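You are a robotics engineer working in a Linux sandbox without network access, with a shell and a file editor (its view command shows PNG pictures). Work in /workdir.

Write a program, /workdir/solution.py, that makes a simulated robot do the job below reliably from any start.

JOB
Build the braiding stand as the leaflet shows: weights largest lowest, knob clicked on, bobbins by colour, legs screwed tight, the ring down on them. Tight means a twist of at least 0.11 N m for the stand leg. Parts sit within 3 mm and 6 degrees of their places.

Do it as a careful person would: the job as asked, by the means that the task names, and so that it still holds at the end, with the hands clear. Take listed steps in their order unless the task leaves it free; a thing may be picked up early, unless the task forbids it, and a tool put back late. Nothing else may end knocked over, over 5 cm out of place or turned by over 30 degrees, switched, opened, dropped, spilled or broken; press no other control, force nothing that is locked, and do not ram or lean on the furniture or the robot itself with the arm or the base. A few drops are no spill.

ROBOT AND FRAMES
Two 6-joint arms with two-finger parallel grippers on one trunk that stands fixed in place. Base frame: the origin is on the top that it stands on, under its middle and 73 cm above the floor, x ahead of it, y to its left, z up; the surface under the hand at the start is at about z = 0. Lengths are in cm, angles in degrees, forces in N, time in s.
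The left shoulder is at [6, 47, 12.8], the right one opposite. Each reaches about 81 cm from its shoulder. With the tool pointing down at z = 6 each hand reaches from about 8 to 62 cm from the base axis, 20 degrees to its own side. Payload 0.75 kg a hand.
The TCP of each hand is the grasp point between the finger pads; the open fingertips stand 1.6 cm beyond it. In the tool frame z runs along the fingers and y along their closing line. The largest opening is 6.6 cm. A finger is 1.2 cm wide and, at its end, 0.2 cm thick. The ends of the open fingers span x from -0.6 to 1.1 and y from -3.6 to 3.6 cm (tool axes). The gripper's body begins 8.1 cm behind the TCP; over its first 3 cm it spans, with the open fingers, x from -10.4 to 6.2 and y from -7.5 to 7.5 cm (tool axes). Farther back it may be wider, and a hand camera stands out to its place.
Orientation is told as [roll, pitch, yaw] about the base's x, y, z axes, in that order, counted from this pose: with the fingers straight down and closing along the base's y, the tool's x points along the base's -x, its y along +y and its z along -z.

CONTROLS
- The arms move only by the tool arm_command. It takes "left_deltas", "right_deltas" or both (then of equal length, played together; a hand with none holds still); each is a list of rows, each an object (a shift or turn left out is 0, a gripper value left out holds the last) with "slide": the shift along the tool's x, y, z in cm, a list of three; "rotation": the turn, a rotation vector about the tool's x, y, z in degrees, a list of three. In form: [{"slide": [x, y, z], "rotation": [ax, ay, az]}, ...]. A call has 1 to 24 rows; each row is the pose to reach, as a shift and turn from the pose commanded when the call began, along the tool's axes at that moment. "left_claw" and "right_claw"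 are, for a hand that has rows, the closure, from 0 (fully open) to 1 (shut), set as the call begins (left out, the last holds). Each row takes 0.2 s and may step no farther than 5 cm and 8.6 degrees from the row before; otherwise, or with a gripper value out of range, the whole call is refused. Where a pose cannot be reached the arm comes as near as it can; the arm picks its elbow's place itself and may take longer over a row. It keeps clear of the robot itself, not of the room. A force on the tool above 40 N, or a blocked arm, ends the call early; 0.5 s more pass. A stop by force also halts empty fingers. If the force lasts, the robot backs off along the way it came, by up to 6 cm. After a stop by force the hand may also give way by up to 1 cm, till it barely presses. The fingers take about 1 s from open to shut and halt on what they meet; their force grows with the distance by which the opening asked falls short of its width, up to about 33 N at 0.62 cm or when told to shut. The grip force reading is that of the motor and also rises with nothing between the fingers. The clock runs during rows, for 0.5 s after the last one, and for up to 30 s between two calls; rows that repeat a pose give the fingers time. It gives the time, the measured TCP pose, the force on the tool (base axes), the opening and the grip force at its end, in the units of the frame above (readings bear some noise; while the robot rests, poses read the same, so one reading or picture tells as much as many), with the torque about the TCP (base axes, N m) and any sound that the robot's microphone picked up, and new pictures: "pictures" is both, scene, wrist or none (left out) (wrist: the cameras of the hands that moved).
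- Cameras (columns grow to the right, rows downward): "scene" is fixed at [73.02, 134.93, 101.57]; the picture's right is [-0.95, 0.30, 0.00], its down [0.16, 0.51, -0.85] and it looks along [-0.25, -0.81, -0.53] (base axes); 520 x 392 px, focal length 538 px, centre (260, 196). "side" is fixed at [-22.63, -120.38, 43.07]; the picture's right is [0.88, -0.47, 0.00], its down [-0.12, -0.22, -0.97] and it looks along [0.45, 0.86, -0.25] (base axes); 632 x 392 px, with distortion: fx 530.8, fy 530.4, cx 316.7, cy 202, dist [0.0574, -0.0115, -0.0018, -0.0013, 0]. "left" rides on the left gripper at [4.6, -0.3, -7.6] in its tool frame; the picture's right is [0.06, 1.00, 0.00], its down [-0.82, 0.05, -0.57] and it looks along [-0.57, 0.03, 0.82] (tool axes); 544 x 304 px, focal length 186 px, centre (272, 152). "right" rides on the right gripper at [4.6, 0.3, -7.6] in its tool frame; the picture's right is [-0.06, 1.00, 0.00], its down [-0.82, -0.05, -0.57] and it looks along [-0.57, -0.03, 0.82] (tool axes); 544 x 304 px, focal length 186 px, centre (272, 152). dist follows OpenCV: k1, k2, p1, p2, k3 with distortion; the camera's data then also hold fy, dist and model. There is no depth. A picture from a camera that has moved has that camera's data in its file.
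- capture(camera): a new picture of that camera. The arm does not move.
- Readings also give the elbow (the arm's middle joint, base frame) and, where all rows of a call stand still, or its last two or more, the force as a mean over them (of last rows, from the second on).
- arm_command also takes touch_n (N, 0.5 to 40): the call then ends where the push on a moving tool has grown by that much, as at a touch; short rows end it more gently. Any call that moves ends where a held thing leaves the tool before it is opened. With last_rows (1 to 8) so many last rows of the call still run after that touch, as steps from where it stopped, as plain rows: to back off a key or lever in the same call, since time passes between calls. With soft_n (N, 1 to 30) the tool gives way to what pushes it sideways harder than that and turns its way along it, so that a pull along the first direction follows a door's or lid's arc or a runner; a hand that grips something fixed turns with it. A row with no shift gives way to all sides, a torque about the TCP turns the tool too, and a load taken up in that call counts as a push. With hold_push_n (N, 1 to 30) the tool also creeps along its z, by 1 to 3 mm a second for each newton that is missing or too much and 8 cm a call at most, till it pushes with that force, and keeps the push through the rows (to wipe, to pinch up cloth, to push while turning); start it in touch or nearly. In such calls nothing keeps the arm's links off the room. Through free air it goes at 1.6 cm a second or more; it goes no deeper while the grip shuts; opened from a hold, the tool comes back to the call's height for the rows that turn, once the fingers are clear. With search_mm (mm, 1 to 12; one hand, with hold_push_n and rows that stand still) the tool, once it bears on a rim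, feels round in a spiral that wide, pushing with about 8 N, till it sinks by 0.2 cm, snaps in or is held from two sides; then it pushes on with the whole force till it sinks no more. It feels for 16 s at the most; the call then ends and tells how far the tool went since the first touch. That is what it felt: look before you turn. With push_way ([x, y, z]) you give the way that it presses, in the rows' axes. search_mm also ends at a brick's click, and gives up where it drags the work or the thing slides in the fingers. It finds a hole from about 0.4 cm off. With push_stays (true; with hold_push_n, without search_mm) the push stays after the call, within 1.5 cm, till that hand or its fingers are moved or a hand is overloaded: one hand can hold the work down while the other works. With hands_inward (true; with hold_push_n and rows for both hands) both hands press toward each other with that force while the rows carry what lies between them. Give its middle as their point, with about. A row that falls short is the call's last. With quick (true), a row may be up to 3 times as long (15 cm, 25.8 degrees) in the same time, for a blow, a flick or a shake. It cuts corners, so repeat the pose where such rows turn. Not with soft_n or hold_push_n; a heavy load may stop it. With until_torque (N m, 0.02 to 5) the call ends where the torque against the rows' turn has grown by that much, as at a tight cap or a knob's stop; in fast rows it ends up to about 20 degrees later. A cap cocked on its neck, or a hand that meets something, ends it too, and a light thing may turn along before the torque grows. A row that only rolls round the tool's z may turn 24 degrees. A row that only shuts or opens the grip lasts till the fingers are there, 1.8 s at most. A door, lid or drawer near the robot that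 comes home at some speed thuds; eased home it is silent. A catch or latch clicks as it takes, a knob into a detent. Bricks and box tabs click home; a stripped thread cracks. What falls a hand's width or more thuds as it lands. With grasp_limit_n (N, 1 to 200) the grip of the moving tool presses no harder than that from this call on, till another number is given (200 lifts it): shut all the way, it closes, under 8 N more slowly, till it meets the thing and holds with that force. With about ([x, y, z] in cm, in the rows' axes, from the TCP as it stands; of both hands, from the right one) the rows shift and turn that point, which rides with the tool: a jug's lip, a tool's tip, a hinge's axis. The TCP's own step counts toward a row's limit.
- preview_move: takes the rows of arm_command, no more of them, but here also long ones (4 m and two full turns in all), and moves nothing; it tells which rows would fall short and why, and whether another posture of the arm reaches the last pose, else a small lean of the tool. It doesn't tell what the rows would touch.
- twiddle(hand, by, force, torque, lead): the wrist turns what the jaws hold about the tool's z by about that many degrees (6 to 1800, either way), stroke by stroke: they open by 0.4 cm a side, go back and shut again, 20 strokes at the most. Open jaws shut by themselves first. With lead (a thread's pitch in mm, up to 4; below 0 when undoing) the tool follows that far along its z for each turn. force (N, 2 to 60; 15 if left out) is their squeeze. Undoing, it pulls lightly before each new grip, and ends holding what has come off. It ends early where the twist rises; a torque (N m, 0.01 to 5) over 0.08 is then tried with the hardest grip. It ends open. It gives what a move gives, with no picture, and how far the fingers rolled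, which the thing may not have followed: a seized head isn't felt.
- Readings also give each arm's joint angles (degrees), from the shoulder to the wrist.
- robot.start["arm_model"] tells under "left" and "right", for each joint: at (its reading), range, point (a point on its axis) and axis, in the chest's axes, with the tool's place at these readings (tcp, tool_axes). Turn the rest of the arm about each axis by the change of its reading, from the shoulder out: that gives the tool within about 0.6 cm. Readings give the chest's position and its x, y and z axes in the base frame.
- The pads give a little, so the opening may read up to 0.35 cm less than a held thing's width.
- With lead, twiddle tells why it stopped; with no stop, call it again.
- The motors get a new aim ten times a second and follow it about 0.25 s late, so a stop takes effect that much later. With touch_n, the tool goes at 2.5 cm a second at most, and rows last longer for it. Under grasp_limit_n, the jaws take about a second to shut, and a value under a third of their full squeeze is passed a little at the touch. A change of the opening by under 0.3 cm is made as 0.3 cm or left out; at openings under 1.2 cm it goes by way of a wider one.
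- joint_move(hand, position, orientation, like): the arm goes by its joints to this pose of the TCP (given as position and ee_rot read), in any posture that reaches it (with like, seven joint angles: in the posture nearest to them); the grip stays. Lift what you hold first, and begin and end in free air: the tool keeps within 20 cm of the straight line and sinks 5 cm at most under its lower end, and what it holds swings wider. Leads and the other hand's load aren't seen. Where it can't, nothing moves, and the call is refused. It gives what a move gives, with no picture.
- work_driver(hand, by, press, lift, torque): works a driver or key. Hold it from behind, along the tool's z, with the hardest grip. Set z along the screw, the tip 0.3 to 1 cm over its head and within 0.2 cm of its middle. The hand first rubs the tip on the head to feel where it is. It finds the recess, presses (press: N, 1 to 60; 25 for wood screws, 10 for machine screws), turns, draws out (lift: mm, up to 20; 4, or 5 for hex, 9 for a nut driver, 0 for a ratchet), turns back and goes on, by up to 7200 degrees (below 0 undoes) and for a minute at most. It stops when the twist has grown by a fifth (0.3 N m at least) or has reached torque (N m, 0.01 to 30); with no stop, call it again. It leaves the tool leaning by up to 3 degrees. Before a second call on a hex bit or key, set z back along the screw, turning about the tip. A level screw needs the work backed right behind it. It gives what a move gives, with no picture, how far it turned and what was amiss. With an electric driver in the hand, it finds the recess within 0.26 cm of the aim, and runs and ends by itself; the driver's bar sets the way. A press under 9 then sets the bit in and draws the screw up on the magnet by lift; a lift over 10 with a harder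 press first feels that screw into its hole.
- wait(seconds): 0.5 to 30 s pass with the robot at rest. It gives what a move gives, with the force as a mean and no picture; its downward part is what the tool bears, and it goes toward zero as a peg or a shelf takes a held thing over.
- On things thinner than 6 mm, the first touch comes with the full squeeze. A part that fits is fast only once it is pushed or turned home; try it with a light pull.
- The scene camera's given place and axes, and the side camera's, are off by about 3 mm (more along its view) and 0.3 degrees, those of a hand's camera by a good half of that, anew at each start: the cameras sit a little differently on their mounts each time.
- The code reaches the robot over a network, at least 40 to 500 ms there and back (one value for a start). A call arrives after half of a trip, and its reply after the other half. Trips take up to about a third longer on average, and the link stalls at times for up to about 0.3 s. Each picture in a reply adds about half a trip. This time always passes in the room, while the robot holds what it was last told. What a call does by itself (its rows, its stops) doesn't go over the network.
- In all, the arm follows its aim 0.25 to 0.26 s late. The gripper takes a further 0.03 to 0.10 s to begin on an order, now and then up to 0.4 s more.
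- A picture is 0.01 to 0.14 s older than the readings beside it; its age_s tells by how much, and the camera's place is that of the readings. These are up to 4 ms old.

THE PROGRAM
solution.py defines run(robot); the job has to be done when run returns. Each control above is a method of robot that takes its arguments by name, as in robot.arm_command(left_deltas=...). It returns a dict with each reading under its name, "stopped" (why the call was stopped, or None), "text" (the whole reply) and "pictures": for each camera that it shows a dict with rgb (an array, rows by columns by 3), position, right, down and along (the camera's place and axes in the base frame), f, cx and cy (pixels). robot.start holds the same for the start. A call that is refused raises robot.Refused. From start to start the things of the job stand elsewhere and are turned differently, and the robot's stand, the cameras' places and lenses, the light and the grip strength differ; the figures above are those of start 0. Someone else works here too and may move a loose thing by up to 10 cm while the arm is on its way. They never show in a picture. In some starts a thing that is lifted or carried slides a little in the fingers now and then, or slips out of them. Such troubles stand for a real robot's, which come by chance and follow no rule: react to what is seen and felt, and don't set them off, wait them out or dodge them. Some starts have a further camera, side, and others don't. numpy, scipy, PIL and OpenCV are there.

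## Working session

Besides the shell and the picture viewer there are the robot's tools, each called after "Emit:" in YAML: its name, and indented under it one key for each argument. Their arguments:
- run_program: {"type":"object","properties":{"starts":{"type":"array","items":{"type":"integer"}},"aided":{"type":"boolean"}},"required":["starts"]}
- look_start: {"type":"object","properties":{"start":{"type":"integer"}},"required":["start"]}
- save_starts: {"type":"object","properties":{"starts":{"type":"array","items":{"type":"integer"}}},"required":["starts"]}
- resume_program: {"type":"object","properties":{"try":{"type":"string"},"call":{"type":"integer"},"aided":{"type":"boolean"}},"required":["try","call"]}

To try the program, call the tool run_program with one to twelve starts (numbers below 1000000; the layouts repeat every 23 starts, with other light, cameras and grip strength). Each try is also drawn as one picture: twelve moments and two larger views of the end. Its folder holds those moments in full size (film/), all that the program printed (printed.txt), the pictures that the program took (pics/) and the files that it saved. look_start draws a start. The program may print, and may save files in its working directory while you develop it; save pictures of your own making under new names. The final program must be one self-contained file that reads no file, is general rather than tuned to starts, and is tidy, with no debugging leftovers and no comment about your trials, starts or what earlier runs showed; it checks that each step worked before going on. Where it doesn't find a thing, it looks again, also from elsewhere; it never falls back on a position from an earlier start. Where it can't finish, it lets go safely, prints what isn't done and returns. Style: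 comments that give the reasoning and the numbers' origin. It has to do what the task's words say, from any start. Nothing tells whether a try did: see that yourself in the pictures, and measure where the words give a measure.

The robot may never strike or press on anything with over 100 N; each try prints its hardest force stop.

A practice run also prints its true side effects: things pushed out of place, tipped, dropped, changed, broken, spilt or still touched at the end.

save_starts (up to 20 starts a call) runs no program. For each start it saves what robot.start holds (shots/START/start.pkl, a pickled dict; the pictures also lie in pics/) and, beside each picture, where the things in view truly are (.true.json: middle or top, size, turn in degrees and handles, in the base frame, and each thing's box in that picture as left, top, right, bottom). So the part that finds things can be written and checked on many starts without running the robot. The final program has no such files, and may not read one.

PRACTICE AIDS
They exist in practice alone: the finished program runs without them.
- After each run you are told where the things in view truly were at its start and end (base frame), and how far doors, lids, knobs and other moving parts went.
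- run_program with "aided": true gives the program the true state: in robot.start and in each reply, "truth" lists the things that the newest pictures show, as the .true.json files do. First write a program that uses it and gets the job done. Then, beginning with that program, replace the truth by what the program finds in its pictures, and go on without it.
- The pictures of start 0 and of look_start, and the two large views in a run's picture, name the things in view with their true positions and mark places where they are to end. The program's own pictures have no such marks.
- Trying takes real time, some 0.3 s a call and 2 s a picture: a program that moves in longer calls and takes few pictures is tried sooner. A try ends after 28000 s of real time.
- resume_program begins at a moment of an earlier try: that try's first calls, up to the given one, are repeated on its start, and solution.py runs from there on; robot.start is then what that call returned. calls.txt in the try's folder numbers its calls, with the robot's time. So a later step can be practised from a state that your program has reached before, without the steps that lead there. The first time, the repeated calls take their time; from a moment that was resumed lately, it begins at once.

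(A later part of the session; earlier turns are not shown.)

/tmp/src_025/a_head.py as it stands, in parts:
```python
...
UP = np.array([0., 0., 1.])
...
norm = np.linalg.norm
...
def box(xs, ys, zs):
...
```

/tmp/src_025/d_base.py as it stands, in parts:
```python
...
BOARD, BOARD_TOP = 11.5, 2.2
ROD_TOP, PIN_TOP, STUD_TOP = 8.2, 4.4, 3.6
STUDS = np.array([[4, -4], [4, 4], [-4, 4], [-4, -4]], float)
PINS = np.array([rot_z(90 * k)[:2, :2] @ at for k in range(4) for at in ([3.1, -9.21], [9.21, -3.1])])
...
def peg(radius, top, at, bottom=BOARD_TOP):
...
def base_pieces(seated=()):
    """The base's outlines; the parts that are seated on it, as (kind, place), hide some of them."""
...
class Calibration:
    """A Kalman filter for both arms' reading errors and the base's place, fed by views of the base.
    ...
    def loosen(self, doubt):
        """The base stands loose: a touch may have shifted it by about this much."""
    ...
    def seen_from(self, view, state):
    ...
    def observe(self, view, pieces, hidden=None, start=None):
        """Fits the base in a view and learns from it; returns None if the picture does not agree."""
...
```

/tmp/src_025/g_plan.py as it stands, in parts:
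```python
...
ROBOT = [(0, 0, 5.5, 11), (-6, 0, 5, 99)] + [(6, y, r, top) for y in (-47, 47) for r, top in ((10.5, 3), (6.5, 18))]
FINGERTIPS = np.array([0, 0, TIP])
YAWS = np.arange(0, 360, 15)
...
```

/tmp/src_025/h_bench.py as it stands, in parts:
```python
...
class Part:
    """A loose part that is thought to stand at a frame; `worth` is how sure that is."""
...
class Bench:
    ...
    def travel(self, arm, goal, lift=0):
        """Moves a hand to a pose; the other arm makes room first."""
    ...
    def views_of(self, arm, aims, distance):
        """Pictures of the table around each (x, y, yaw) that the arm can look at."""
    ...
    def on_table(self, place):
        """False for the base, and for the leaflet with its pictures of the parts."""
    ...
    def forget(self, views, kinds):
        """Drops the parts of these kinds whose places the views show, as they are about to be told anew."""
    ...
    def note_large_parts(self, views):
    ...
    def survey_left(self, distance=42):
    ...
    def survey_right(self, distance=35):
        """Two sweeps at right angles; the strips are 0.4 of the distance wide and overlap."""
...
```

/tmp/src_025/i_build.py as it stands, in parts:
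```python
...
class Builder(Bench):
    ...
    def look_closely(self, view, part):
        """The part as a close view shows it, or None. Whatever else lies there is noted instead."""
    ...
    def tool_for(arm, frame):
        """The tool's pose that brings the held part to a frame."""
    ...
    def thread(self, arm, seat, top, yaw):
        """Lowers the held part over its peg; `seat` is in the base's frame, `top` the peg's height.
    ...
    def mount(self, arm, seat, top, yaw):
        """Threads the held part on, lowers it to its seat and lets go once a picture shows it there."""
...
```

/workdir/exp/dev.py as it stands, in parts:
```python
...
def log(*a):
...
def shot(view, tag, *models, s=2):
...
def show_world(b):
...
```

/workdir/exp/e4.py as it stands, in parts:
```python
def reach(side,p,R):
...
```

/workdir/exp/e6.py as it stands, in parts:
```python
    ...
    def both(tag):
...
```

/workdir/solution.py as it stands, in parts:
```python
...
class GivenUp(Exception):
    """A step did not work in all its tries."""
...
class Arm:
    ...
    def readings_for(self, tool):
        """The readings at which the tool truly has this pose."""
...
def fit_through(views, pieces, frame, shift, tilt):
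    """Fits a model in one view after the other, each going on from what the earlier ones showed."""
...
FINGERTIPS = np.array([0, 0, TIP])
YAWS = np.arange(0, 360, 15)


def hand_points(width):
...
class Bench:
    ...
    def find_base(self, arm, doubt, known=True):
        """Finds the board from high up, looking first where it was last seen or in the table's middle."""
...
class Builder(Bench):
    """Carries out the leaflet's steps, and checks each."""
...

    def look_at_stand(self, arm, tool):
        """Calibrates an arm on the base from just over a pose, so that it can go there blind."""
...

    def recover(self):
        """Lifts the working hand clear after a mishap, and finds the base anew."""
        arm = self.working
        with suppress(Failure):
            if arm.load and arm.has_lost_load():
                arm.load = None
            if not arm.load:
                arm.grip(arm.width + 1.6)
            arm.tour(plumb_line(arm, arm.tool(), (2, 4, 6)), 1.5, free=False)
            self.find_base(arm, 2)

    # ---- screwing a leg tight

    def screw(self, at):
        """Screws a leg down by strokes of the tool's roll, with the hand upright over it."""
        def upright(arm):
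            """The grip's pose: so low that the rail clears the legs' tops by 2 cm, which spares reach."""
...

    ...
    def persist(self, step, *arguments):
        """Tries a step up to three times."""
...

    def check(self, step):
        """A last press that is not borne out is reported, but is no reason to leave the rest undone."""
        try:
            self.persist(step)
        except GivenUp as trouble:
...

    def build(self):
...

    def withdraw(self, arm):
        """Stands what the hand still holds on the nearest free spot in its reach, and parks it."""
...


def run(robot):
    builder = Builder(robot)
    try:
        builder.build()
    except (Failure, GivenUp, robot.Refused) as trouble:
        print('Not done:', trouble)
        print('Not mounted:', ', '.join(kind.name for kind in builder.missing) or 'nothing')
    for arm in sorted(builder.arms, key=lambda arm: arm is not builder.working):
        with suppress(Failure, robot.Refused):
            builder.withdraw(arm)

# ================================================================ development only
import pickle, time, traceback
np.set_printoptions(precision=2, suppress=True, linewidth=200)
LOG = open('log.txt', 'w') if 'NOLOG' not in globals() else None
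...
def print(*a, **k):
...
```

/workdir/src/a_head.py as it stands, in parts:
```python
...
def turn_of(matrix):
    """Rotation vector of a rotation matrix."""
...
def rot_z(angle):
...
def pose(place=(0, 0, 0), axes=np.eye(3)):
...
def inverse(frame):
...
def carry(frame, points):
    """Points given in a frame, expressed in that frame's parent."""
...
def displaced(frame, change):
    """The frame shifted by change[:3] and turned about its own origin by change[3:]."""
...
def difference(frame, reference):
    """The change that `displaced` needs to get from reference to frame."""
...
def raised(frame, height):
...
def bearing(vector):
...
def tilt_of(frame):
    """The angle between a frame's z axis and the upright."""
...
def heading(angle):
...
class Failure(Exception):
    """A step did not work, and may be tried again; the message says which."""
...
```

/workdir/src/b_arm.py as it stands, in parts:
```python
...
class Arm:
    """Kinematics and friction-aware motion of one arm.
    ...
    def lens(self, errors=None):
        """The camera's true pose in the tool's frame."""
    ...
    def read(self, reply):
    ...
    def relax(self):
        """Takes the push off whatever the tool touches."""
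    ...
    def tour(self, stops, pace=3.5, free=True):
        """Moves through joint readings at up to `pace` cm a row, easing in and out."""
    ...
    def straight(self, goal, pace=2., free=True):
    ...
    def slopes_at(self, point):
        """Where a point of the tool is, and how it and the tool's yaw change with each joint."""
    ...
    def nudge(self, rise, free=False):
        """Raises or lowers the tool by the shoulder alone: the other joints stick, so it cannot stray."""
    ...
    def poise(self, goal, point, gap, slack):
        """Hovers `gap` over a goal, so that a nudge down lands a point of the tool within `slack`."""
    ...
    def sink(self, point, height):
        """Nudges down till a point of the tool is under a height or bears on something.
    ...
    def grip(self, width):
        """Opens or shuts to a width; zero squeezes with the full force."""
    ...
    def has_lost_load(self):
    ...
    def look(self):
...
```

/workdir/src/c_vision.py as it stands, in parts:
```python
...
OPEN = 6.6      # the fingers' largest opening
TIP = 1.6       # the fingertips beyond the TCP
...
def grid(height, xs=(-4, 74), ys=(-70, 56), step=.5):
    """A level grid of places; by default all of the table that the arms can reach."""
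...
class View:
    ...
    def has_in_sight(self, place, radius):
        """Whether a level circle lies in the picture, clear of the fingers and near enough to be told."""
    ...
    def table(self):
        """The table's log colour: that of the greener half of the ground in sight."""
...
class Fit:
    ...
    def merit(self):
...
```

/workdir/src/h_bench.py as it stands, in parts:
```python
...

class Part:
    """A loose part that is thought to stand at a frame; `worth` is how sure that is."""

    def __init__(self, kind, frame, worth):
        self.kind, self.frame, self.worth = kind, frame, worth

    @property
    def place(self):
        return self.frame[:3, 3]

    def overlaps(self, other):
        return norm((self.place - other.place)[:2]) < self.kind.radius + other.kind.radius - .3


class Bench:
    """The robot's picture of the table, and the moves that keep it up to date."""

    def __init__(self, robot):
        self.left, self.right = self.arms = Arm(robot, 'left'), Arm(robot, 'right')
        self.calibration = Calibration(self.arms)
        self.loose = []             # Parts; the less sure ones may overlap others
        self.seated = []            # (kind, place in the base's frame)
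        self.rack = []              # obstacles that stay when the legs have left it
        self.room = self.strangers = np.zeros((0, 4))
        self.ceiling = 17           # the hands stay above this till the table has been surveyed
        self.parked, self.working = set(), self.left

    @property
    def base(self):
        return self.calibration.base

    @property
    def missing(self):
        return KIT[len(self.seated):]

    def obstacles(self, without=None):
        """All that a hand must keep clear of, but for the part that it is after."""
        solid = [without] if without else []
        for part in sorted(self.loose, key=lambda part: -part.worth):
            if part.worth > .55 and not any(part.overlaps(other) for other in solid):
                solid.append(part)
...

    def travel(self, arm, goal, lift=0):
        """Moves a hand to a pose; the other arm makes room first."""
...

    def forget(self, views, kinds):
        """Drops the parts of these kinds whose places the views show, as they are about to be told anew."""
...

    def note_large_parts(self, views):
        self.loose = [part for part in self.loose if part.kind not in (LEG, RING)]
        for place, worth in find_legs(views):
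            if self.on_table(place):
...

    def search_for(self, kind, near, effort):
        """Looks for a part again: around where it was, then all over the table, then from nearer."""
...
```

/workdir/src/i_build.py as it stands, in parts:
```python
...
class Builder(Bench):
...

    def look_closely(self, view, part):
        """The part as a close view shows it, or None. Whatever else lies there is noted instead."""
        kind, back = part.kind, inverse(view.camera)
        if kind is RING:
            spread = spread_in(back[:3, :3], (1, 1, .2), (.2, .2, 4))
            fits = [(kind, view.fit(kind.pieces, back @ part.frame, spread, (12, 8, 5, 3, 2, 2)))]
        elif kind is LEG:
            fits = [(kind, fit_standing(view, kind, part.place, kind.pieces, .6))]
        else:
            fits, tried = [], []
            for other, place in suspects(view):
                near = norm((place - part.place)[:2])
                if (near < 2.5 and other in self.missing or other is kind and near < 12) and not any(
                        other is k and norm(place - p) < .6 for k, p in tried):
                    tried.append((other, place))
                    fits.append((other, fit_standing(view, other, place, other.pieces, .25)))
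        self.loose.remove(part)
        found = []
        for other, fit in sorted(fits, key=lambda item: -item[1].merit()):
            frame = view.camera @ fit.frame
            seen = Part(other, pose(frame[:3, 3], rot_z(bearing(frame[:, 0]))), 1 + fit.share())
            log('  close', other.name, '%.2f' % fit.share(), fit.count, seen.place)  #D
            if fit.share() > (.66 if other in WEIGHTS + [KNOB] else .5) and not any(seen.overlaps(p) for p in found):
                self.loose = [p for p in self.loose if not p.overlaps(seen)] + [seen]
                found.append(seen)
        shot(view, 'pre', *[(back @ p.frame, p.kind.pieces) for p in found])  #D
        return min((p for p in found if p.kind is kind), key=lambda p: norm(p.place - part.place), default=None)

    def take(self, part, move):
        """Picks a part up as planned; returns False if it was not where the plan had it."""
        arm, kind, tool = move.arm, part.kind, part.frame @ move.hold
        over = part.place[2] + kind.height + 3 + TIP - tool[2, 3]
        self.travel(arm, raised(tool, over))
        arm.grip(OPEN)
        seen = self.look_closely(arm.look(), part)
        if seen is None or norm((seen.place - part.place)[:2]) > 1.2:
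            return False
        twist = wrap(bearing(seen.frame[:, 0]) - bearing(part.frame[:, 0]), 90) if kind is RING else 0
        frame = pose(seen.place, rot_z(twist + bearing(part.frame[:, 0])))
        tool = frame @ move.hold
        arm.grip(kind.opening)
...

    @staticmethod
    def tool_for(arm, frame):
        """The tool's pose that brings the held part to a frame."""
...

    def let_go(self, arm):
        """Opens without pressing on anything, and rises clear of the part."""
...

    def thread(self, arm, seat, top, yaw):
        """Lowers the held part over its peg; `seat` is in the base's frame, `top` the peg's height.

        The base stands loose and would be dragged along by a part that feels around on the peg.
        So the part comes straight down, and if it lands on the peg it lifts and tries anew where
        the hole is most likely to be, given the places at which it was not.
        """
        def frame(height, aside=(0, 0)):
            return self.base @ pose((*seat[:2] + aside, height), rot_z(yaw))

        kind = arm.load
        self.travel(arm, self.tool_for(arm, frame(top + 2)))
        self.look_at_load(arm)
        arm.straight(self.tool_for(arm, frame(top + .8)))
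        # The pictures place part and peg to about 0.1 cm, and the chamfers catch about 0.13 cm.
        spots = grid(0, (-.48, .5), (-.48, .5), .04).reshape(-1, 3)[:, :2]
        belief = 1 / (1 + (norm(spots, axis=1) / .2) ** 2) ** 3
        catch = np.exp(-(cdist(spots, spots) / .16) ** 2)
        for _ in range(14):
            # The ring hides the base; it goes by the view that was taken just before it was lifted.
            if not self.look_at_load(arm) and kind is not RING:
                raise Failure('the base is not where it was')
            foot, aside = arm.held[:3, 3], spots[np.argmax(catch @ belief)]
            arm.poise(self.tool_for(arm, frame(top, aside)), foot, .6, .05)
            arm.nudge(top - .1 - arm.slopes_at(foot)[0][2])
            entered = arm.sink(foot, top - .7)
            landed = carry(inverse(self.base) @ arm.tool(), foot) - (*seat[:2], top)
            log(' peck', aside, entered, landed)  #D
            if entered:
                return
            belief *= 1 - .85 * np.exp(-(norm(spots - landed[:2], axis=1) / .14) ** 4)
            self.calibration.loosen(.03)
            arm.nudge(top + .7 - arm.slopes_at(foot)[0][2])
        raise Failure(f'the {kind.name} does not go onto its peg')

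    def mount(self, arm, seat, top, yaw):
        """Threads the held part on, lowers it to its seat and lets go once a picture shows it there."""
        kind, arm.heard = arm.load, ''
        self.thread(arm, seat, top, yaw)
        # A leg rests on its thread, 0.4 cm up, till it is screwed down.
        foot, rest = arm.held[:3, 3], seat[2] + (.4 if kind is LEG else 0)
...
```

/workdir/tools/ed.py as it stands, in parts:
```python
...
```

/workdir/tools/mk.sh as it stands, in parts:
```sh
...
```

```bash
cd /workdir && cat > /tmp/e1.py <<'EOF'
exec(open('/workdir/tools/ed.py').read())
between('h', 'class Part:', '    def travel(self', '''class Part:
    """A loose part that is thought to lie at a frame; `worth` is how sure that is."""

    def __init__(self, kind, frame, worth):
        self.kind, self.frame, self.worth = kind, frame, worth
        heights = carry(frame, kind.points)[:, 2]
        self.place, self.top = np.r_[kind.middle(frame)[:2], heights.min()], heights.max()
        self.stands = tilt_of(frame) < 8 and (self.place[2] < .8 or kind is LEG)    # as it was laid out
        levels = np.linspace(0, kind.height, 1 + int(kind.height * norm(frame[:2, 2])))
        self.cylinders = np.array([(*carry(frame, z * UP)[:2], kind.radius, self.top) for z in levels])

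    def overlaps(self, other):
        return clearance(other.cylinders, self.cylinders).min() < other.kind.radius - .3


class Bench:
    """The robot's picture of the table, and the moves that keep it up to date."""

    def __init__(self, robot):
        self.left, self.right = self.arms = Arm(robot, 'left'), Arm(robot, 'right')
        self.calibration = Calibration(self.arms)
        self.loose = []             # Parts; the less sure ones may overlap others
        self.refuted = []           # Parts that a close look or a grip did not bear out
        self.seated = []            # (kind, place in the base's frame)
        self.rack = []              # obstacles that stay when the legs have left it
        self.room = self.strangers = np.zeros((0, 4))
        self.margin = 0             # added around the room and the robot after a hand was stopped
        self.ceiling = 17           # the hands stay above this till the table has been surveyed
        self.parked, self.working = set(), self.left

    @property
    def base(self):
        return self.calibration.base

    @property
    def missing(self):
        return KIT[len(self.seated):]

    def refutations(self, part):
        return sum(other.kind is part.kind and norm(other.place - part.place) < 1 for other in self.refuted)

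    def credit(self, part):
        """How sure a part is; less so if its spot looks more like something else, or has misled before."""
        rival = any(other.worth > part.worth and other.overlaps(part) for other in self.loose)
        return min(part.worth, .8) - .12 * rival - .08 * self.refutations(part)

    def sure_parts(self, kind):
        """The loose parts of a kind that can be counted on; no more than the kit has left."""
        parts = [part for part in self.loose if part.kind is kind and self.credit(part) > .62]
        return sorted(parts, key=lambda part: -part.worth)[:self.missing.count(kind)]

    def on_base(self, cylinders):
        return np.array([(*carry(self.base, (x, y, 0))[:2], radius, top) for x, y, radius, top in cylinders])

    def stand(self):
        """Cylinders for all that rises from the board."""
        return self.on_base([(0, 0, .4, ROD_TOP)] + [(*at, .25, PIN_TOP) for at in PINS]
                            + [(*at, .4, STUD_TOP) for at in STUDS]
                            + [(*seat[:2], kind.radius, seat[2] + kind.height) for kind, seat in self.seated])

    def obstacles(self, without=None):
        """All that a hand must keep clear of, but for the part that it is after."""
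        solid = [without] if without else []
        for part in sorted(self.loose, key=lambda part: -part.worth):
            if part.worth > .55 and not any(part.overlaps(other) for other in solid):
                solid.append(part)
        loose = [part.cylinders for part in solid]
        strangers = self.strangers[clearance(self.strangers, np.vstack(loose + [ROBOT])) > 2]
        # The board counts as 0.3 cm lower than it is, since the fingertips have to work just over it.
        rim = [rot_z(90 * k)[:2, :2] @ (BOARD - 1, along) for k in range(4) for along in np.arange(-10.5, 10, 1.5)]
        board = self.on_base([(*at, 1, BOARD_TOP - .3) for at in rim] + [(0, 0, BOARD, BOARD_TOP - .3)])
        unseen = [(0, 0, 999, self.ceiling)] if self.ceiling else []
        return np.vstack([np.vstack([ROBOT, self.room]) + (0, 0, self.margin, 0), board, self.stand(), strangers,
                          *loose[bool(without):], *self.rack, *unseen])

''')
between('h', '    def forget(self', '    def note_large_parts', '''    def note(self, part):
        """Enters a part that was seen beyond doubt in place of all that it overlaps."""
        self.loose = [other for other in self.loose if not other.overlaps(part)] + [part]

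    def note_small_parts(self, views):
        """Tells anew which weights, knobs and bobbins stand on what the views show of the table."""
        self.loose = [part for part in self.loose if part.kind in (LEG, RING)
                      or not any(view.has_in_sight(part.place + UP, part.kind.radius) for view in views)]
        for worth, kind, place in find_parts(views):
            part = Part(kind, pose(place), worth)
            again = any(other.kind is kind and other.overlaps(part) for other in self.loose)
            if worth > .4 and not again and self.on_table(place):
                self.loose.append(part)

    def note_fallen(self, views):
        """Looks for the parts that are not known to stand anywhere, in whatever way they may lie."""
        kinds = dict.fromkeys(self.missing)
        sure = [part for kind in kinds for part in self.sure_parts(kind)]
        wanted = [kind for kind in kinds if len(self.sure_parts(kind)) < self.missing.count(kind) and kind is not RING]
        if not wanted:
            return
        for view in views:
            for kind, frame in ([(part.kind, part.frame) for part in sure]
                                + [(kind, self.base @ pose(seat)) for kind, seat in self.seated]):
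                view.hide(kind, frame, 2)
        known = np.vstack([ROBOT, self.stand(), self.room, self.strangers, *self.rack]
                          + [part.cylinders for part in sure])
        found = []
        for place, kind in product(strays(views, self.base, known)[:6], wanted):
            fit = self.fit_loose(views, kind, place)
            if fit: log('  stray', place, kind.name, '%.2f %d %.0f' % (fit.share(), fit.count, tilt_of(fit.frame)))  #D
            if fit and worth_of(kind, fit) > .5:
                found.append((fit.merit(), Part(kind, kind.settled(fit.frame), worth_of(kind, fit))))
        for _, part in sorted(found, key=lambda item: -item[0]):
            if not any(part.overlaps(other) for other in sure):
                sure.append(part)
                self.note(part)

    def fit_loose(self, views, kind, place, hints=()):
        """Fits a part that may have fallen; it can only be propped up beside something else."""
        place = np.r_[place[:2], support(self.base, place)]
        others = [part.cylinders for part in self.loose if part.worth > .62 and norm((part.place - place)[:2]) > 1.5]
        from_rim = abs(abs(carry(inverse(self.base), place))[:2].max() - BOARD)
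        room = min(from_rim, clearance(place[None], np.vstack([self.stand(), self.room, *self.rack, *others]))[0])
        return fit_fallen(views, kind, place, room < max(kind.radius, kind.height / 2) + 1, hints)

''')
sub('h', '''        self.loose = [part for part in self.loose if part.kind not in (LEG, RING)]
        for place, worth in find_legs(views):''', '''        self.loose = [part for part in self.loose if part.kind not in (LEG, RING)]
        for place, worth in find_legs(views):''')
between('h', '    def search_for(self', None, '''    def views_around(self, place):
        """Four views from different sides of the table within some 15 cm of a place."""
        arm = min(self.arms, key=lambda arm: norm(place - arm.shoulder))
        yaw = bearing(place - arm.shoulder)
        return self.views_of(arm, [(*(place + along * heading(yaw))[:2], yaw + twist)
                                   for along, twist in ((-7, 0), (0, 60), (0, -60), (7, 0))], 30)

    def search_for(self, kind, near, effort):
        """Looks for a part again: around where it was, then on the board, then all over the table."""
        large = kind in (LEG, RING)
        views = self.views_around(near) if near is not None else []
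        if effort > 0 or near is None:
            views += self.views_around(self.base[:3, 3])
        if effort > 1 or large:
            wide = self.survey_left(42 - 2 * effort)
            self.note_large_parts(wide)
            views += wide
        if effort > large:
            views += self.survey_right(35 if effort < 3 else 26)
        self.note_small_parts(views)
        self.note_fallen(views)
        show_world(self)  #D
''')
EOF
python3 /tmp/e1.py
```

```text
(no output)
```

```bash
cd /workdir && cat > /tmp/e2.py <<'EOF'
exec(open('/workdir/tools/ed.py').read())
sub('h', '- .08 * self.refutations(part)', '- .15 * self.refutations(part)')
sub('h', 'self.credit(part) > .62]', 'self.credit(part) > .66]')
between('i', '    def look_closely(self', '    @staticmethod\n    def tool_for', '''    def look_closely(self, view, part):
        """The part as a close view shows it, or None. Whatever else lies there is noted instead."""
        kind, fits = part.kind, []
        self.loose.remove(part)
        if kind is RING:
            spread = spread_of((1, 1, .2), (.2, .2, 4))
            fits.append((kind, view.fit_placed(kind.pieces, part.frame, spread, (12, 8, 5, 3, 2, 2))))
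        elif part.stands:
            fits.append((kind, fit_standing(view, part.place, kind.pieces, .6 if kind is LEG else .25)))
        if kind is KNOB or not part.stands:     # from afar a toppled knob looks much like a standing one
            fits.append((kind, self.fit_loose([view], kind, part.place, [part.frame])))
        tried = []
        for other, place in suspects(view) if kind not in (LEG, RING) else ():
            near = norm((place - part.place)[:2])
            fresh = not any(other is k and norm(place - p) < .6 for k, p in tried)
            if fresh and (near < 2.5 and other in self.missing or other is kind and near < 12):
                tried.append((other, place))
                fits.append((other, fit_standing(view, place, other.pieces, .25)))
        found = []
        for other, fit in sorted((item for item in fits if item[1]), key=lambda item: -item[1].merit()):
            seen = Part(other, other.settled(fit.frame), 1 + fit.share())
            log('  close', other.name, '%.2f' % fit.share(), fit.count, seen.place, '%.0f' % tilt_of(seen.frame))  #D
            enough = .66 if other in WEIGHTS + [KNOB] and seen.stands else .5
            if fit.share() > enough and has_its_colour(view, other, seen.frame) and not any(map(seen.overlaps, found)):
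                self.note(seen)
                found.append(seen)
        shot(view, 'pre', *[(inverse(view.camera) @ p.frame, p.kind.pieces) for p in found])  #D
        return min((p for p in found if p.kind is kind), key=lambda p: norm(p.place - part.place), default=None)

    def take(self, part, move):
        """Picks a part up as planned; returns False if it does not lie as the plan had it."""
        arm, kind, tool = move.arm, part.kind, move.source @ move.hold
        over = part.top + 3 + TIP - tool[2, 3]
        self.travel(arm, raised(tool, over + 2 * self.refutations(part)))
        arm.grip(OPEN)
        seen = self.look_closely(arm.look(), part)
        if seen is None:
            self.refuted.append(part)
            self.lead = part.place
            return False
        frame = kind.alike(seen.frame, move.source)
        change, tool = difference(frame @ move.hold, tool), frame @ move.hold
        if norm(change[:3]) > 1.2 or norm(change[3:]) > 15:
            return False
        arm.grip(kind.opening)
        arm.tour(plumb_line(arm, tool, np.linspace(over - 1, .7, 4)), 2.)
        pinch = np.array([0, 0, 1.])
        arm.poise(tool, pinch, .5, .12)
        arm.sink(pinch, carry(tool, pinch)[2] + .15)
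        arm.relax()
        # The fingers centre the part and square it with their faces; along these it stays as it is.
        offset = difference(inverse(arm.tool()) @ frame, inverse(move.hold))
        held = displaced(inverse(move.hold), offset * [1, 0, 1, 0, 1, kind is RING])
        arm.grip(0)
        self.loose.remove(seen)
        log(' grip %.2f' % arm.width, difference(held, inverse(move.hold)))  #D
        if not -.8 < arm.width - kind.width < .25:      # the pads give, and a bobbin's thread more
            self.refuted.append(seen)
            self.lead = seen.place
            arm.grip(kind.opening)
            arm.tour(plumb_line(arm, arm.tool(), np.linspace(0, over, 5)[1:]), 2.)
            return False
        arm.load, arm.held = kind, held
        arm.tour(plumb_line(arm, arm.tool(), (1, 2, 3, 4)), 1.5, free=False)
        return True

    def measure_hold(self, view):
        """Fits the held part in a view: it can slide and swing between the pads, but not across them."""
        arm = view.arm
        kind, back = arm.load, inverse(arm.lens())
        guess, axes = back @ arm.held, back[:3, :3]
        lever = np.eye(6)       # it swings about where it is pinched
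        lever[:3, 3:] = np.radians(np.cross(np.eye(3), guess[:3, 3] - carry(back, UP * (kind.height < 3)))).T
        fits = []
        for slide, swing, handicap in ((.25, 3, 0), (.6, 12, .05)):
            spread = lever @ spread_of((slide, .08, slide), (1, swing, 2 if kind is RING else .01), axes) @ lever.T
            for x, angle, z in box((0, -slide, slide), (0, -swing, swing), (0, -slide, slide)):
                start = displaced(guess, lever @ np.r_[axes @ (x, 0, z), axes @ (0, angle, 0)])
                fit = view.fit(kind.pieces, guess, spread, (6, 4, 3, 2, 2), view.fingers, start)
                change = difference(fit.frame, guess)
                fits.append((fit.share() - handicap - .006 * change @ np.linalg.solve(spread, change), fit))
        fit = max(fits, key=lambda item: item[0])[1]
        log('  load %.2f %d' % (fit.share(), fit.count), difference(arm.lens() @ fit.frame, arm.held), arm.width)  #D
        if fit.share() > .45:
            arm.held = arm.lens() @ fit.frame

    def look_at_load(self, arm):
        """Measures how the part now sits in the fingers, and tells whether the base is in its place."""
        view = arm.look()
        if arm.has_lost_load():
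            raise Failure(f'the {arm.load.name} has left the fingers')
        self.measure_hold(view)
        view.hide(arm.load, arm.tool() @ arm.held, 5)
        seen = self.calibration.observe(view, base_pieces(self.seated))
        shot(view, 'load', (inverse(arm.lens()) @ arm.held, arm.load.pieces), (self.calibration.seen_from(view, self.calibration.state), base_pieces(self.seated)))  #D
        return seen

''')
between('i', '    def let_go(self', '    def thread(self', '''    def stance_costs(self, arm, frames, rise):
        return stance_costs(arm, arm.load, inverse(arm.held), frames, rise, self.obstacles())

    def let_go(self, arm):
        """Opens without pressing on anything, and rises clear of the part."""
        part = Part(arm.load, arm.tool() @ arm.held, 1)
        arm.relax()
        arm.load = None
        arm.grip(part.kind.opening)
        over = part.top + 1.5 - carry(arm.tool(), FINGERTIPS)[2]
        arm.tour(plumb_line(arm, arm.tool(), np.linspace(0, over, 5)[1:]), 2.)

    # ---- putting it on the table

    def free_places(self, kind, cost, count):
        """The cheapest places, 5 cm apart, that have room on the table for a part and the fingers."""
        places, chosen = grid(0, (8, 50), (-40, 40), 2.).reshape(-1, 3), []
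        for at in sorted(places[clearance(places, self.obstacles()) > kind.radius + 2.2], key=cost):
            if len(chosen) < count and all(norm(at - other) > 5 for other in chosen):
                chosen.append(at)
        return chosen

    def put_down(self, arm, places):
        """Stands the held part on the one of these places that suits the hand best."""
        kind = arm.load
        for rise in (3, .6):        # a look in between tells how it sits in the fingers by now
            frames = [frame for at in places for frame in set_downs(kind, inverse(arm.held), pose(at))]
            costs = self.stance_costs(arm, frames, 1)
            if costs.min(initial=np.inf) > BLOCKED:
                raise Failure(f'there is no room to put the {kind.name} down')
            costs += [norm(turn_of((self.tool_for(arm, frame) @ inverse(arm.tool()))[:3, :3])) / 30 for frame in frames]
            frame, places = frames[costs.argmin()], [places[costs.argmin() // len(YAWS)]]
            self.travel(arm, self.tool_for(arm, raised(frame, rise)))
            self.look_at_load(arm)
        arm.sink(arm.held[:3, 3], -.5)
        frame = arm.tool() @ arm.held
        self.note(Part(kind, pose(frame[:3, 3] * (1, 1, 0), rot_z(bearing(frame[:, 0]))), 1))
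        self.let_go(arm)

    def set_aside(self, arm):
        """Stands the held part on the table nearby."""
        here = arm.tool()[:3, 3]
        self.put_down(arm, self.free_places(
            arm.load, lambda at: norm(at - here) + 3 * max(0, norm(at - arm.shoulder) - 50), 8))

    def relay(self, part, target, rise):
        """The best Move to a place on the table from which a second one leads on, costed with both."""
        def span(place):
            return max(50, *(norm((place - arm.shoulder)[:2]) for arm in self.arms)) + .05 * norm(place - part.place)

        best, obstacles = Move(), self.obstacles(part)
        # Either both arms reach the place, or it is close by and only serves to stand the part up.
        for place in (self.free_places(part.kind, span, 4)
                      + self.free_places(part.kind, lambda at: norm(at - part.place), 1 if part.stands else 4)):
            first = best_move(self.arms, part.kind, part.frame, pose(place), 1, obstacles)
            if first.cost + 3 < best.cost:
                first.cost += 3 + best_move(self.arms, part.kind, pose(place), target, rise, obstacles).cost
                best = min(best, first, key=lambda move: move.cost)
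        return best

    # ---- putting it on its peg

''')
between('i', '    def thread(self', '    def mount(self', '''    def thread(self, arm, seat, top, yaw):
        """Lowers the held part over its peg; `seat` is in the base's frame, `top` the peg's height.

        The base stands loose and would be dragged along by a part that feels around on the peg.
        So the part comes straight down, and if it lands on the peg it lifts and tries anew where
        the hole is most likely to be, given the places at which it was not.
        """
        def frame(height, aside=(0, 0), twist=0):
            return self.base @ pose((*seat[:2] + aside, height), rot_z(yaw + twist))

        def better_twist():
            """A part that has swung in the fingers needs another lean of the hand, maybe from another side."""
            twists = YAWS[::6 if kind is RING else 1]
            costs = self.stance_costs(arm, [frame(seat[2], twist=twist) for twist in twists], top + .8 - seat[2])
            log('  stance %.1f best %.1f' % (costs[0], costs.min()))  #D
            if costs.min() > BLOCKED:
                raise Failure(f'the {kind.name} sits askew in the fingers')
            return twists[costs.argmin()] if costs[0] > costs.min() + 4 else 0

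        kind = arm.load
        # The pictures place part and peg to about 0.1 cm, and the chamfers catch about 0.13 cm.
        spots = grid(0, (-.48, .5), (-.48, .5), .04).reshape(-1, 3)[:, :2]
        belief = 1 / (1 + (norm(spots, axis=1) / .2) ** 2) ** 3
        catch = np.exp(-(cdist(spots, spots) / .16) ** 2)
        near = False
        for _ in range(14):
            twist = better_twist()
            if twist or not near:
                yaw += twist
                self.travel(arm, self.tool_for(arm, frame(top + 2)))
                self.look_at_load(arm)
                if better_twist():
                    continue
                arm.straight(self.tool_for(arm, frame(top + .8)))
                near = True
            # The ring hides the base; it goes by the view that was taken just before it was lifted.
            if not self.look_at_load(arm) and kind is not RING:
                raise Failure('the base is not where it was')
            foot, aside = arm.held[:3, 3], spots[np.argmax(catch @ belief)]
            arm.poise(self.tool_for(arm, frame(top, aside)), foot, .6, .05)
            arm.nudge(top - .1 - arm.slopes_at(foot)[0][2])
            entered = arm.sink(foot, top - .7)
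            landed = carry(inverse(self.base) @ arm.tool(), foot) - (*seat[:2], top)
            log(' peck', aside, entered, landed)  #D
            if entered:
                return
            belief *= 1 - .85 * np.exp(-(norm(spots - landed[:2], axis=1) / .14) ** 4)
            self.calibration.loosen(.03)
            arm.nudge(top + .7 - arm.slopes_at(foot)[0][2])
        raise Failure(f'the {kind.name} does not go onto its peg')

''')
EOF
python3 /tmp/e2.py; grep -n "peck" runs/025_*/log.txt runs/024_*/log.txt | grep False | awk -F'[][]' '{n=split($4,a," "); if (a[n] < -0.17) print $0}' | cut -c1-140
```

```text
runs/025_start48/log.txt:287: 278  peck [-0.16 -0.04] False [-0.05 -0.18 -0.47]
runs/025_start48/log.txt:327: 310  peck [ 0.24 -0.12] False [ 0.21 -0.16 -0.27]
runs/025_start52/log.txt:196: 204  peck [-0. -0.] False [ 0.07 -0.   -0.44]
runs/025_start57/log.txt:767: 863  peck [-0.04 -0.04] False [-0.09 -0.05 -0.46]
runs/025_start57/log.txt:810: 903  peck [-0.08  0.04] False [ 0.24  0.04 -0.55]
runs/025_start58/log.txt:263: 275  peck [-0. -0.] False [ 0.05 -0.02 -0.18]
runs/025_start59/log.txt:229: 231  peck [-0. -0.] False [-0.14  0.07 -0.32]
runs/025_start59/log.txt:238: 239  peck [ 0.04 -0.  ] False [-0.07  0.12 -0.28]
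```

```bash
cd /workdir && sed -n 180,212p runs/025_start52/log.txt | cut -c1-140; echo; sed -n 215,250p runs/025_start59/log.txt | cut -c1-140; echo; sed -n 275,290p runs/025_start48/log.txt | cut -c1-140
```

```text
 189    sink 1.04 F 2
 190    sink 0.65 F 2
 192  grip 2.05 [-0.06  0.   -0.18 -0.4  -0.21  0.03]
 193   route 0.6 4
 195   load 0.89 34 [-0.01  0.03 -0.03  0.13  0.13 -0.  ] 2.01
 195   base 0.88 295 [-0.03  0.02  0.01  0.02  0.07  0.04]
 197   load 0.67 26 [ 0.19  0.03 -0.22 -0.28  0.56 -0.  ] 2.01
 197   load 0.69 34 [ 0.68  0.15  0.25 -0.32  0.56  0.  ] 2.01
 197   base 0.88 305 [-0.02 -0.    0.    0.03  0.04  0.02]
 197    poise 0.72 0.34
 198    poise 0.12 0.81
 199    poise 0.04 0.91
 201    sink 7.90 F 1
 202    sink 7.76 F 8
 203    sink 7.77 F 5
 204    sink 7.76 F 14
 204  peck [-0. -0.] False [ 0.07 -0.   -0.44]
 206   load 0.62 36 [ 0.33  0.19  0.06 -0.19  0.09  0.  ] 2.01
 206   load 0.82 31 [-0.71 -0.15 -0.26  0.31 -1.48 -0.  ] 2.01
 206   base 0.88 286 [ 0.   -0.   -0.01 -0.02  0.02  0.07]
 206    poise 0.47 0.36
 207    poise 0.21 0.46
 208    poise 0.03 0.38
 210    sink 8.21 F 2
 211    sink 7.93 F 1
 212    sink 7.48 F -1
 212  peck [-0.04 -0.  ] True [-0.14 -0.02 -0.72]
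 213    sink 7.31 F 3
 214    sink 7.04 F 2
 215    sink 7.02 F 12
 216    sink 7.03 F 10
 217    press 8.804695585636136 [-2.8 -5.5  9.6] 
 218 ** stopped: None heard: snap

 218   route 0.1 1
 220   load 0.91 41 [-0.06  0.01  0.07  0.01  0.62 -0.  ] 2.06
 220   base 0.85 301 [-0.02 -0.02  0.01 -0.02 -0.01 -0.01]
 222   load 0.91 41 [ 0.    0.   -0.   -0.    0.32 -0.  ] 2.06
 222   base 0.85 308 [-0.02  0.   -0.   -0.02 -0.04 -0.01]
 222    poise 0.11 0.49
 223    poise 0.06 0.51
 224    poise 0.23 0.44
 225    poise 0.10 0.49
 226    poise 0.05 0.55
 228    sink 8.14 F 2
 229    sink 8.01 F 1
 230    sink 7.97 F 3
 231    sink 7.88 F 1
 231  peck [-0. -0.] False [-0.14  0.07 -0.32]
 233   load 0.91 40 [-0.01  0.    0.01  0.02  0.04 -0.  ] 2.06
 233   base 0.84 305 [ 0.01 -0.01 -0.01 -0.03  0.01 -0.01]
 233    poise 0.07 0.48
 234    poise 0.22 0.71
 235    poise 0.09 0.63
 236    poise 0.06 0.85
 238    sink 8.03 F 3
 239    sink 7.92 F -0
 239  peck [ 0.04 -0.  ] False [-0.07  0.12 -0.28]
 241   load 0.91 40 [ 0.   -0.   -0.01  0.06  0.23 -0.  ] 2.06
 241   base 0.85 303 [-0.01 -0.02 -0.01 -0.02 -0.    0.  ]
 241    poise 0.06 0.45
 242    poise 0.04 0.62
 244    sink 8.07 F 6
 245    sink 7.90 F 4
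 246    sink 7.87 F 2
 247    sink 7.67 F 2
 248    sink 7.19 F 0
 248  peck [ 0.04 -0.04] True [-0.13  0.07 -1.01]
 249    sink 7.09 F 4
 250    sink 7.06 F 4

 269    sink 4.45 F 2
 270    sink 4.44 F 12
 270  peck [-0.12 -0.08] False [ 0.02 -0.13  0.04]
 272   load 0.68 187 [ 0.   -0.01 -0.    0.1   0.04 -0.  ] 2.81
 272   load 0.69 176 [-0.93 -0.02  0.8   0.1  -6.76  0.  ] 2.81
 272   base 0.83 241 [ 0.02  0.02 -0.    0.02  0.05 -0.01]
 272    poise 1.31 -0.32
 273    poise 0.15 0.95
 274    poise 0.17 1.19
 275    poise 0.08 0.38
 277    sink 3.95 F 0
 278    sink 3.93 F 6
 278  peck [-0.16 -0.04] False [-0.05 -0.18 -0.47]
 280   load 0.65 179 [ 0.92  0.02 -0.8  -0.07  6.72 -0.  ] 2.81
 280   load 0.64 178 [ 0.94  0.01 -0.82 -0.04  6.91  0.  ] 2.81
 280   base 0.78 254 [ 0.   -0.   -0.01  0.    0.01  0.01]
```

```bash
cd /workdir && cat > /tmp/e3.py <<'EOF'
exec(open('/workdir/tools/ed.py').read())
between('i', '    def thread(self', '    def mount(self', '''    def better_twist(self, arm, frame, rise):
        """A part that has swung in the fingers needs another lean of the hand, maybe from another side."""
        twists = YAWS[::6 if arm.load is RING else 1]
        costs = self.stance_costs(arm, [frame @ pose(axes=rot_z(twist)) for twist in twists], rise)
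        log('  stance %.1f best %.1f' % (costs[0], costs.min()))  #D
        if costs.min() > BLOCKED:
            raise Failure(f'the {arm.load.name} sits askew in the fingers')
        return twists[costs.argmin()] if costs[0] > costs.min() + 4 else 0

    def thread(self, arm, seat, top, yaw):
        """Lowers the held part over its peg; `seat` is in the base's frame, `top` the peg's height.

        The base stands loose and would be dragged along by a part that feels around on the peg.
        So the part comes straight down, and if it lands on the peg it lifts and tries anew where
        the hole is most likely to be, given the places at which it was not.
        """
        def frame(height, aside=(0, 0)):
            return self.base @ pose((*seat[:2] + aside, height), rot_z(yaw))

        # The pictures place part and peg to about 0.1 cm, and the chamfers catch about 0.13 cm.
        spots = grid(0, (-.48, .5), (-.48, .5), .04).reshape(-1, 3)[:, :2]
        belief = 1 / (1 + (norm(spots, axis=1) / .2) ** 2) ** 3
        catch = np.exp(-(cdist(spots, spots) / .16) ** 2)
        kind, gap = arm.load, None
        for _ in range(14):
            twist = self.better_twist(arm, frame(seat[2]), top + .8 - seat[2])
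            if twist or gap is None:
                yaw, gap = yaw + twist, 2
                self.travel(arm, self.tool_for(arm, frame(top + gap)))
            elif gap == 2:
                gap = .8
                arm.straight(self.tool_for(arm, frame(top + gap)))
            else:
                foot, aside = arm.held[:3, 3], spots[np.argmax(catch @ belief)]
                arm.poise(self.tool_for(arm, frame(top, aside)), foot, .6, .05)
                arm.nudge(top - .1 - arm.slopes_at(foot)[0][2])
                entered = arm.sink(foot, top - .7)
                landed = carry(inverse(self.base) @ arm.tool(), foot) - (*seat[:2], top)
                log(' peck', aside, entered, landed)  #D
                if entered:
                    return
                belief *= 1 - .85 * np.exp(-(norm(spots - landed[:2], axis=1) / .14) ** 4)
                self.calibration.loosen(.03)
                arm.nudge(top + gap - arm.slopes_at(foot)[0][2])
            # The ring hides the base; it goes by the view that was taken just before it was lifted.
            if not self.look_at_load(arm) and gap < 2 and kind is not RING:
                raise Failure('the base is not where it was')
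        raise Failure(f'the {kind.name} does not go onto its peg')

''')
between('i', '    def credit(self', '    def look_at_stand', '''    # ---- from the table to the seat

    def plan(self, parts, seat, top):
        """The easiest of these parts, a Move for it, and whether that ends at the seat or on the table."""
        target, rise = self.base @ pose(seat), top + .8 - seat[2]
        part, move = min(((part, best_move(self.arms, part.kind, part.frame, target, rise, self.obstacles(part)))
                          for part in parts), key=lambda pair: pair[1].cost)
        # A leg topples easily, so it is stood on the table only if nothing else helps.
        relay = self.relay(part, target, rise) if move.cost > (BLOCKED if part.kind is LEG else 7) else move
        log(' move %.1f relay %.1f' % (move.cost, relay.cost), part.place, '%.0f' % tilt_of(part.frame))  #D
        return (part, move, True) if move.cost <= relay.cost else (part, relay, False)

    def choose(self, kind, seat, top):
        """Plans for the surest part of this kind in reach, and looks harder and harder if there is none."""
        def rank(part):     # what has fallen may lie in the way of its twin
            return self.credit(part) + .2 * (self.credit(part) > .6 and not part.stands)

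        while True:
            astray = kind in self.leads and len(self.sure_parts(kind)) < self.missing.count(kind)
            parts = [part for part in self.loose if part.kind is kind and self.credit(part) > .58 - .05 * self.effort]
            while parts and (self.effort or not astray):
                best = [part for part in parts if rank(part) > max(map(rank, parts)) - .08]
                part, move, direct = self.plan(best, seat, top)
                if move.cost < BLOCKED * (1 + self.effort / 2):
                    return part, move, direct
                parts.remove(part)
            if self.effort == 4:
                raise GivenUp(f'the {kind.name} was not found within reach')
            self.search_for(kind, self.leads.get(kind), self.effort)
            self.effort += 1

    def install(self, kind, seat, top):
        """Finds a part of this kind and mounts it, by way of the table where no one arm reaches both."""
        seat, count, trouble = np.array(seat, float), len(self.seated), f'the {kind.name} could not be picked up'
        self.effort = misses = 0
        log('INSTALL', kind.name, seat)  #D
        for _ in range(14):
            try:
                if misses > 1:      # a fresh grip may do better
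                    self.set_aside(self.working)
                if not self.working.load:
                    misses, (part, move, direct) = 0, self.choose(kind, seat, top)
                    log('  %s lean %.0f' % (move.arm.side, 180 - tilt_of(move.hold)), move.arm.readings_for(move.source @ move.hold), move.arm.readings_for(move.target @ move.hold))  #D
                    if kind is RING and direct:
                        self.look_at_stand(move.arm, move.target @ move.hold)
                    if not self.take(part, move):
                        continue
                    self.effort = 0
                if direct:
                    self.mount(move.arm, seat, top, bearing((inverse(self.base) @ move.target)[:, 0]))
                else:
                    self.put_down(move.arm, [kind.middle(move.target) * (1, 1, 0)])
            except Failure as failure:
                log('FAILURE', failure)  #D
                trouble, misses = str(failure), misses + 1
                if self.recover() and self.has_landed(kind, seat):
                    self.seated.append((kind, seat))
            if len(self.seated) > count:
                return
        raise GivenUp(trouble)

    def has_landed(self, kind, seat):
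        """Whether a part that has slipped out near its peg has slid down onto its seat."""
        arm, frame, views = self.working, self.base @ pose(seat), []
        if norm((self.leads[kind] - frame[:3, 3])[:2]) < 4:
            yaw = bearing(frame[:3, 3] - arm.shoulder)
            with suppress(Failure):
                views = self.views_of(arm, [(*frame[:2, 3], yaw + twist) for twist in (0, 60)], seat[2] + kind.height + 15)
        if not views:
            return False
        fit = fit_through(views, kind.pieces, frame, spread_of((.1, .1, .3), 1))
        log('  landed %.2f' % fit.share(), difference(fit.frame, frame))  #D
        return worth_of(kind, fit) > .65 and norm(difference(fit.frame, frame)[:3]) < .6

''')
between('i', '    def recover(self', '    # ---- screwing', '''    def recover(self):
        """Lifts the working hand clear after a mishap and finds the base anew; True if it lost its load."""
        arm = self.working
        lost = arm.load and arm.has_lost_load()
        if lost:
            self.leads[arm.load], arm.load = carry(arm.tool(), arm.held[:3, 3]), None
        elif not arm.aim_known:
            self.margin = min(self.margin + .5, 2)
        with suppress(Failure):
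            if not arm.load:
                arm.grip(arm.width + 1.6)
            arm.tour(plumb_line(arm, arm.tool(), (2, 4, 6, 8)), 1.5, free=False)
            self.find_base(arm, 2)
        return lost

''')
sub('i', '''            self.refuted.append(part)
            self.lead = part.place
''', '''            self.refute(part)
''')
sub('i', '''            self.refuted.append(seen)
            self.lead = seen.place
''', '''            self.refute(seen)
''')
sub('h', '''    def refutations(self, part):''', '''    def refute(self, part):
        self.refuted.append(part)
        self.leads[part.kind] = part.place

    def refutations(self, part):''')
sub('h', '''        self.seated = []            #''', '''        self.leads = {}             # for each kind, where one of them has last gone astray
        self.effort = 0             # how often the table was searched for the part that is next
        self.seated = []            #''')
sub('i', '''        """Stands the held part on the table nearby."""
        here = arm.tool()[:3, 3]
        self.put_down(arm, self.free_places(
            arm.load, lambda at: norm(at - here) + 3 * max(0, norm(at - arm.shoulder) - 50), 8))
''', '''        """Stands what the hand holds on the table nearby, well within its reach."""
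        def cost(place):
            return norm(place - here) + 3 * max(0, norm(place - arm.shoulder) - 50)

        here = arm.tool()[:3, 3]
        if arm.load:
            self.put_down(arm, self.free_places(arm.load, cost, 8))
''')
between('i', '    def withdraw(self', None, '''
def run(robot):
    builder = Builder(robot)
    try:
        builder.build()
    except Exception as trouble:        # whatever it is, the hands still have to let go and withdraw
        log(traceback.format_exc())  #D
        print('Not done:', trouble)
        print('Not mounted:', ', '.join(kind.name for kind in builder.missing) or 'nothing')
    for arm in sorted(builder.arms, key=lambda arm: arm is not builder.working):
        for step in (builder.set_aside, builder.park):
            with suppress(robot.Refused):
                builder.check(step, arm)
''')
sub('i', '''    def check(self, step):
        """A last press that is not borne out is reported, but is no reason to leave the rest undone."""
        try:
            self.persist(step)''', '''    def check(self, step, *arguments):
        """Persists at a step whose failure is reported, but is no reason to leave the rest undone."""
        try:
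            self.persist(step, *arguments)''')
sub('g', '''YAWS = np.arange(0, 360, 15)
''', '''YAWS = np.arange(0, 360, 15)
BLOCKED = 22        # the cost at which the hand would begin to press on an obstacle; see `crowding`
''')
EOF
python3 /tmp/e3.py; tools/mk.sh ''; python3 tools/lint.py solution.py | head -30; cat tools/lint.py | head -30
```

```text
undefined set()
unused {'_', '__getattr__'}
import ast,sys,builtins
t=ast.parse(open(sys.argv[1]).read()); names=set(dir(builtins))
for n in ast.walk(t):
    if isinstance(n,(ast.FunctionDef,ast.ClassDef)): names.add(n.name)
    elif isinstance(n,ast.Name) and isinstance(n.ctx,ast.Store): names.add(n.id)
    elif isinstance(n,ast.arg): names.add(n.arg)
    elif isinstance(n,ast.alias): names.add((n.asname or n.name).split('.')[0])
    elif isinstance(n,ast.ExceptHandler) and n.name: names.add(n.name)
used={n.id for n in ast.walk(t) if isinstance(n,ast.Name) and isinstance(n.ctx,ast.Load)}|{n.attr for n in ast.walk(t) if isinstance(n,ast.Attribute) and isinstance(n.ctx,ast.Load)}
print('undefined',{n.id for n in ast.walk(t) if isinstance(n,ast.Name) and n.id not in names})
print('unused',{n.name for n in ast.walk(t) if isinstance(n,(ast.FunctionDef,ast.ClassDef)) and n.name not in used}|{n.id for n in ast.walk(t) if isinstance(n,ast.Name) and isinstance(n.ctx,ast.Store) and n.id not in used}|{n.attr for n in ast.walk(t) if isinstance(n,ast.Attribute) and isinstance(n.ctx,ast.Store) and n.attr not in used})
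```

```bash
cd /workdir && cat tools/t30.py tools/t31.py | cut -c1-260; sed -n 236,275p runs/025_start48/log.txt | grep -v "sink\|poise" | cut -c1-140
```

```text
exec(open('/workdir/tools/env.py').read())
# foot trajectory in the base frame, call by call: dir from to
d='runs/'+sys.argv[1]; lo,hi=int(sys.argv[2]),int(sys.argv[3])
r=rec(d); arms={k:Arm(Stub(r['start']),k) for k in ('left','right')}; C=Calibration([arms['left'],arms['right']]); held=None
L=open(d+'/log.txt').read().split('\n'); seat=[np.array([float(x) for x in l.split('[')[1].strip(']').split()]) for l in L if 'INSTALL' in l and int(l.split()[0])<=lo][-1]
tags={}
for l in L:
    w=l.split()
    if len(w)>1 and w[1] in('poise','peck'): tags[int(w[0])]=tags.get(int(w[0]),'')+' '+(' '.join(w[1:4]) if w[1]=='poise' else 'PECK '+l.split('[')[1].split(']')[0])
for i,(nm,kw,rp) in enumerate(r['calls'][:hi]):
    if i+1 in r['states']: C.state[:]=r['states'][i+1]['state']; held=r['states'][i+1]['held']
    if 'left_position' in rp:
        side='left' if 'left_deltas' in kw else 'right'; q0=arms[side].q.copy()
        for a in arms.values(): a.read(rp)
        if i+1>=lo:
            a=arms[side]; F=inverse(C.base)@a.tool()@held
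            print(i+1,len(kw.get(side+'_deltas',[])),(100*(F[:3,3]-[*seat[:2],0])).round(0),'tilt',np.degrees(F[:2,2]).round(1),'dq',a.q-q0,'F',a.force.round(0),tags.get(i+1,''))
exec(open('/workdir/tools/env.py').read())
import pickle,os
# every peck: kind, posture, calls used, first-contact offset, entered
rows=[]
for d in sorted(sum([glob.glob('runs/%s*'%a) for a in sys.argv[1:]],[])):
    r=rec(d); arms={k:Arm(Stub(r['start']),k) for k in ('left','right')}; C=Calibration([arms['left'],arms['right']]); held=None
    L=open(d+'/log.txt').read().split('\n'); ev={}
    for l in L:
        w=l.split()
        if len(w)>1 and w[0].isdigit() and w[1] in('INSTALL','peck','poise','seat'): ev.setdefault(int(w[0]),[]).append(l)
    tr=[]; n=0
    for i,(nm,kw,rp) in enumerate(r['calls']):
        if i+1 in r['states']: C.state[:]=r['states'][i+1]['state']; held=r['states'][i+1]['held']; tr=[]
        if 'left_position' in rp:
            side='left' if 'left_deltas' in kw or kw.get('hand')=='left' else 'right'
            for a in arms.values(): a.read(rp)
            a=arms[side]
            if held is not None: tr.append((inverse(C.base)@a.tool()@held)[:3,3])
        for l in ev.get(i+1,[]):
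            w=l.split()
            if w[1]=='INSTALL': kind=w[2]; seat=np.array([float(x) for x in l.split('[')[1].strip(']').split()]); n=0; step=i
            if w[1]=='poise': k=len(tr)
            if w[1]=='peck':
                aside=np.array([float(x) for x in l.split('[')[1].split(']')[0].split()]); n+=1
                rows.append(dict(d=d[-7:],step=step,kind=kind,n=n,q=a.q.copy(),lean=np.degrees(np.arccos(-a.tool()[2,2])),calls=len(tr),ok='True' in l,aside=aside,path=np.array(tr[k-1:])-[*seat[:2],0],out=(inverse(C.base)[:3,:3]@heading(a.q[0]))[:2]))
pickle.dump(rows,open('/tmp/pecks.pkl','wb'))
 240  peck [0.04 0.04] False [0.14 0.04 0.04]
 242   load 0.67 191 [ 0.01 -0.01 -0.01  0.22  0.1   0.  ] 2.9
 242   load 0.67 191 [ 0.01 -0.01 -0.01  0.22  0.1   0.  ] 2.9
 242   base 0.83 243 [ 0.    0.04 -0.02 -0.02  0.09  0.01]
 248  peck [-0.04 -0.  ] False [ 0.04 -0.02  0.01]
 250   load 0.67 190 [ 0.01 -0.01 -0.02  0.18  0.28 -0.  ] 2.9
 250   load 0.67 190 [ 0.01 -0.01 -0.02  0.19  0.28 -0.  ] 2.9
 250   base 0.85 247 [ 0.01 -0.01 -0.01  0.03  0.04  0.01]
 255  peck [-0.12  0.04] False [ 0.09 -0.06  0.  ]
 257   load 0.69 189 [-0.02  0.01 -0.04 -0.01  0.36 -0.  ] 2.81
 257   load 0.69 189 [-0.02  0.01 -0.04 -0.01  0.37 -0.  ] 2.81
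 257   base 0.81 235 [-0.01 -0.01 -0.    0.03 -0.01  0.01]
 263  peck [-0.12  0.08] False [-0.03  0.11  0.05]
 265   load 0.68 187 [ 0.    0.   -0.01 -0.02  0.   -0.  ] 2.81
 265   load 0.68 187 [ 0.    0.   -0.01 -0.02  0.   -0.  ] 2.81
 265   base 0.85 245 [ 0.   -0.01  0.01  0.03  0.01  0.03]
```

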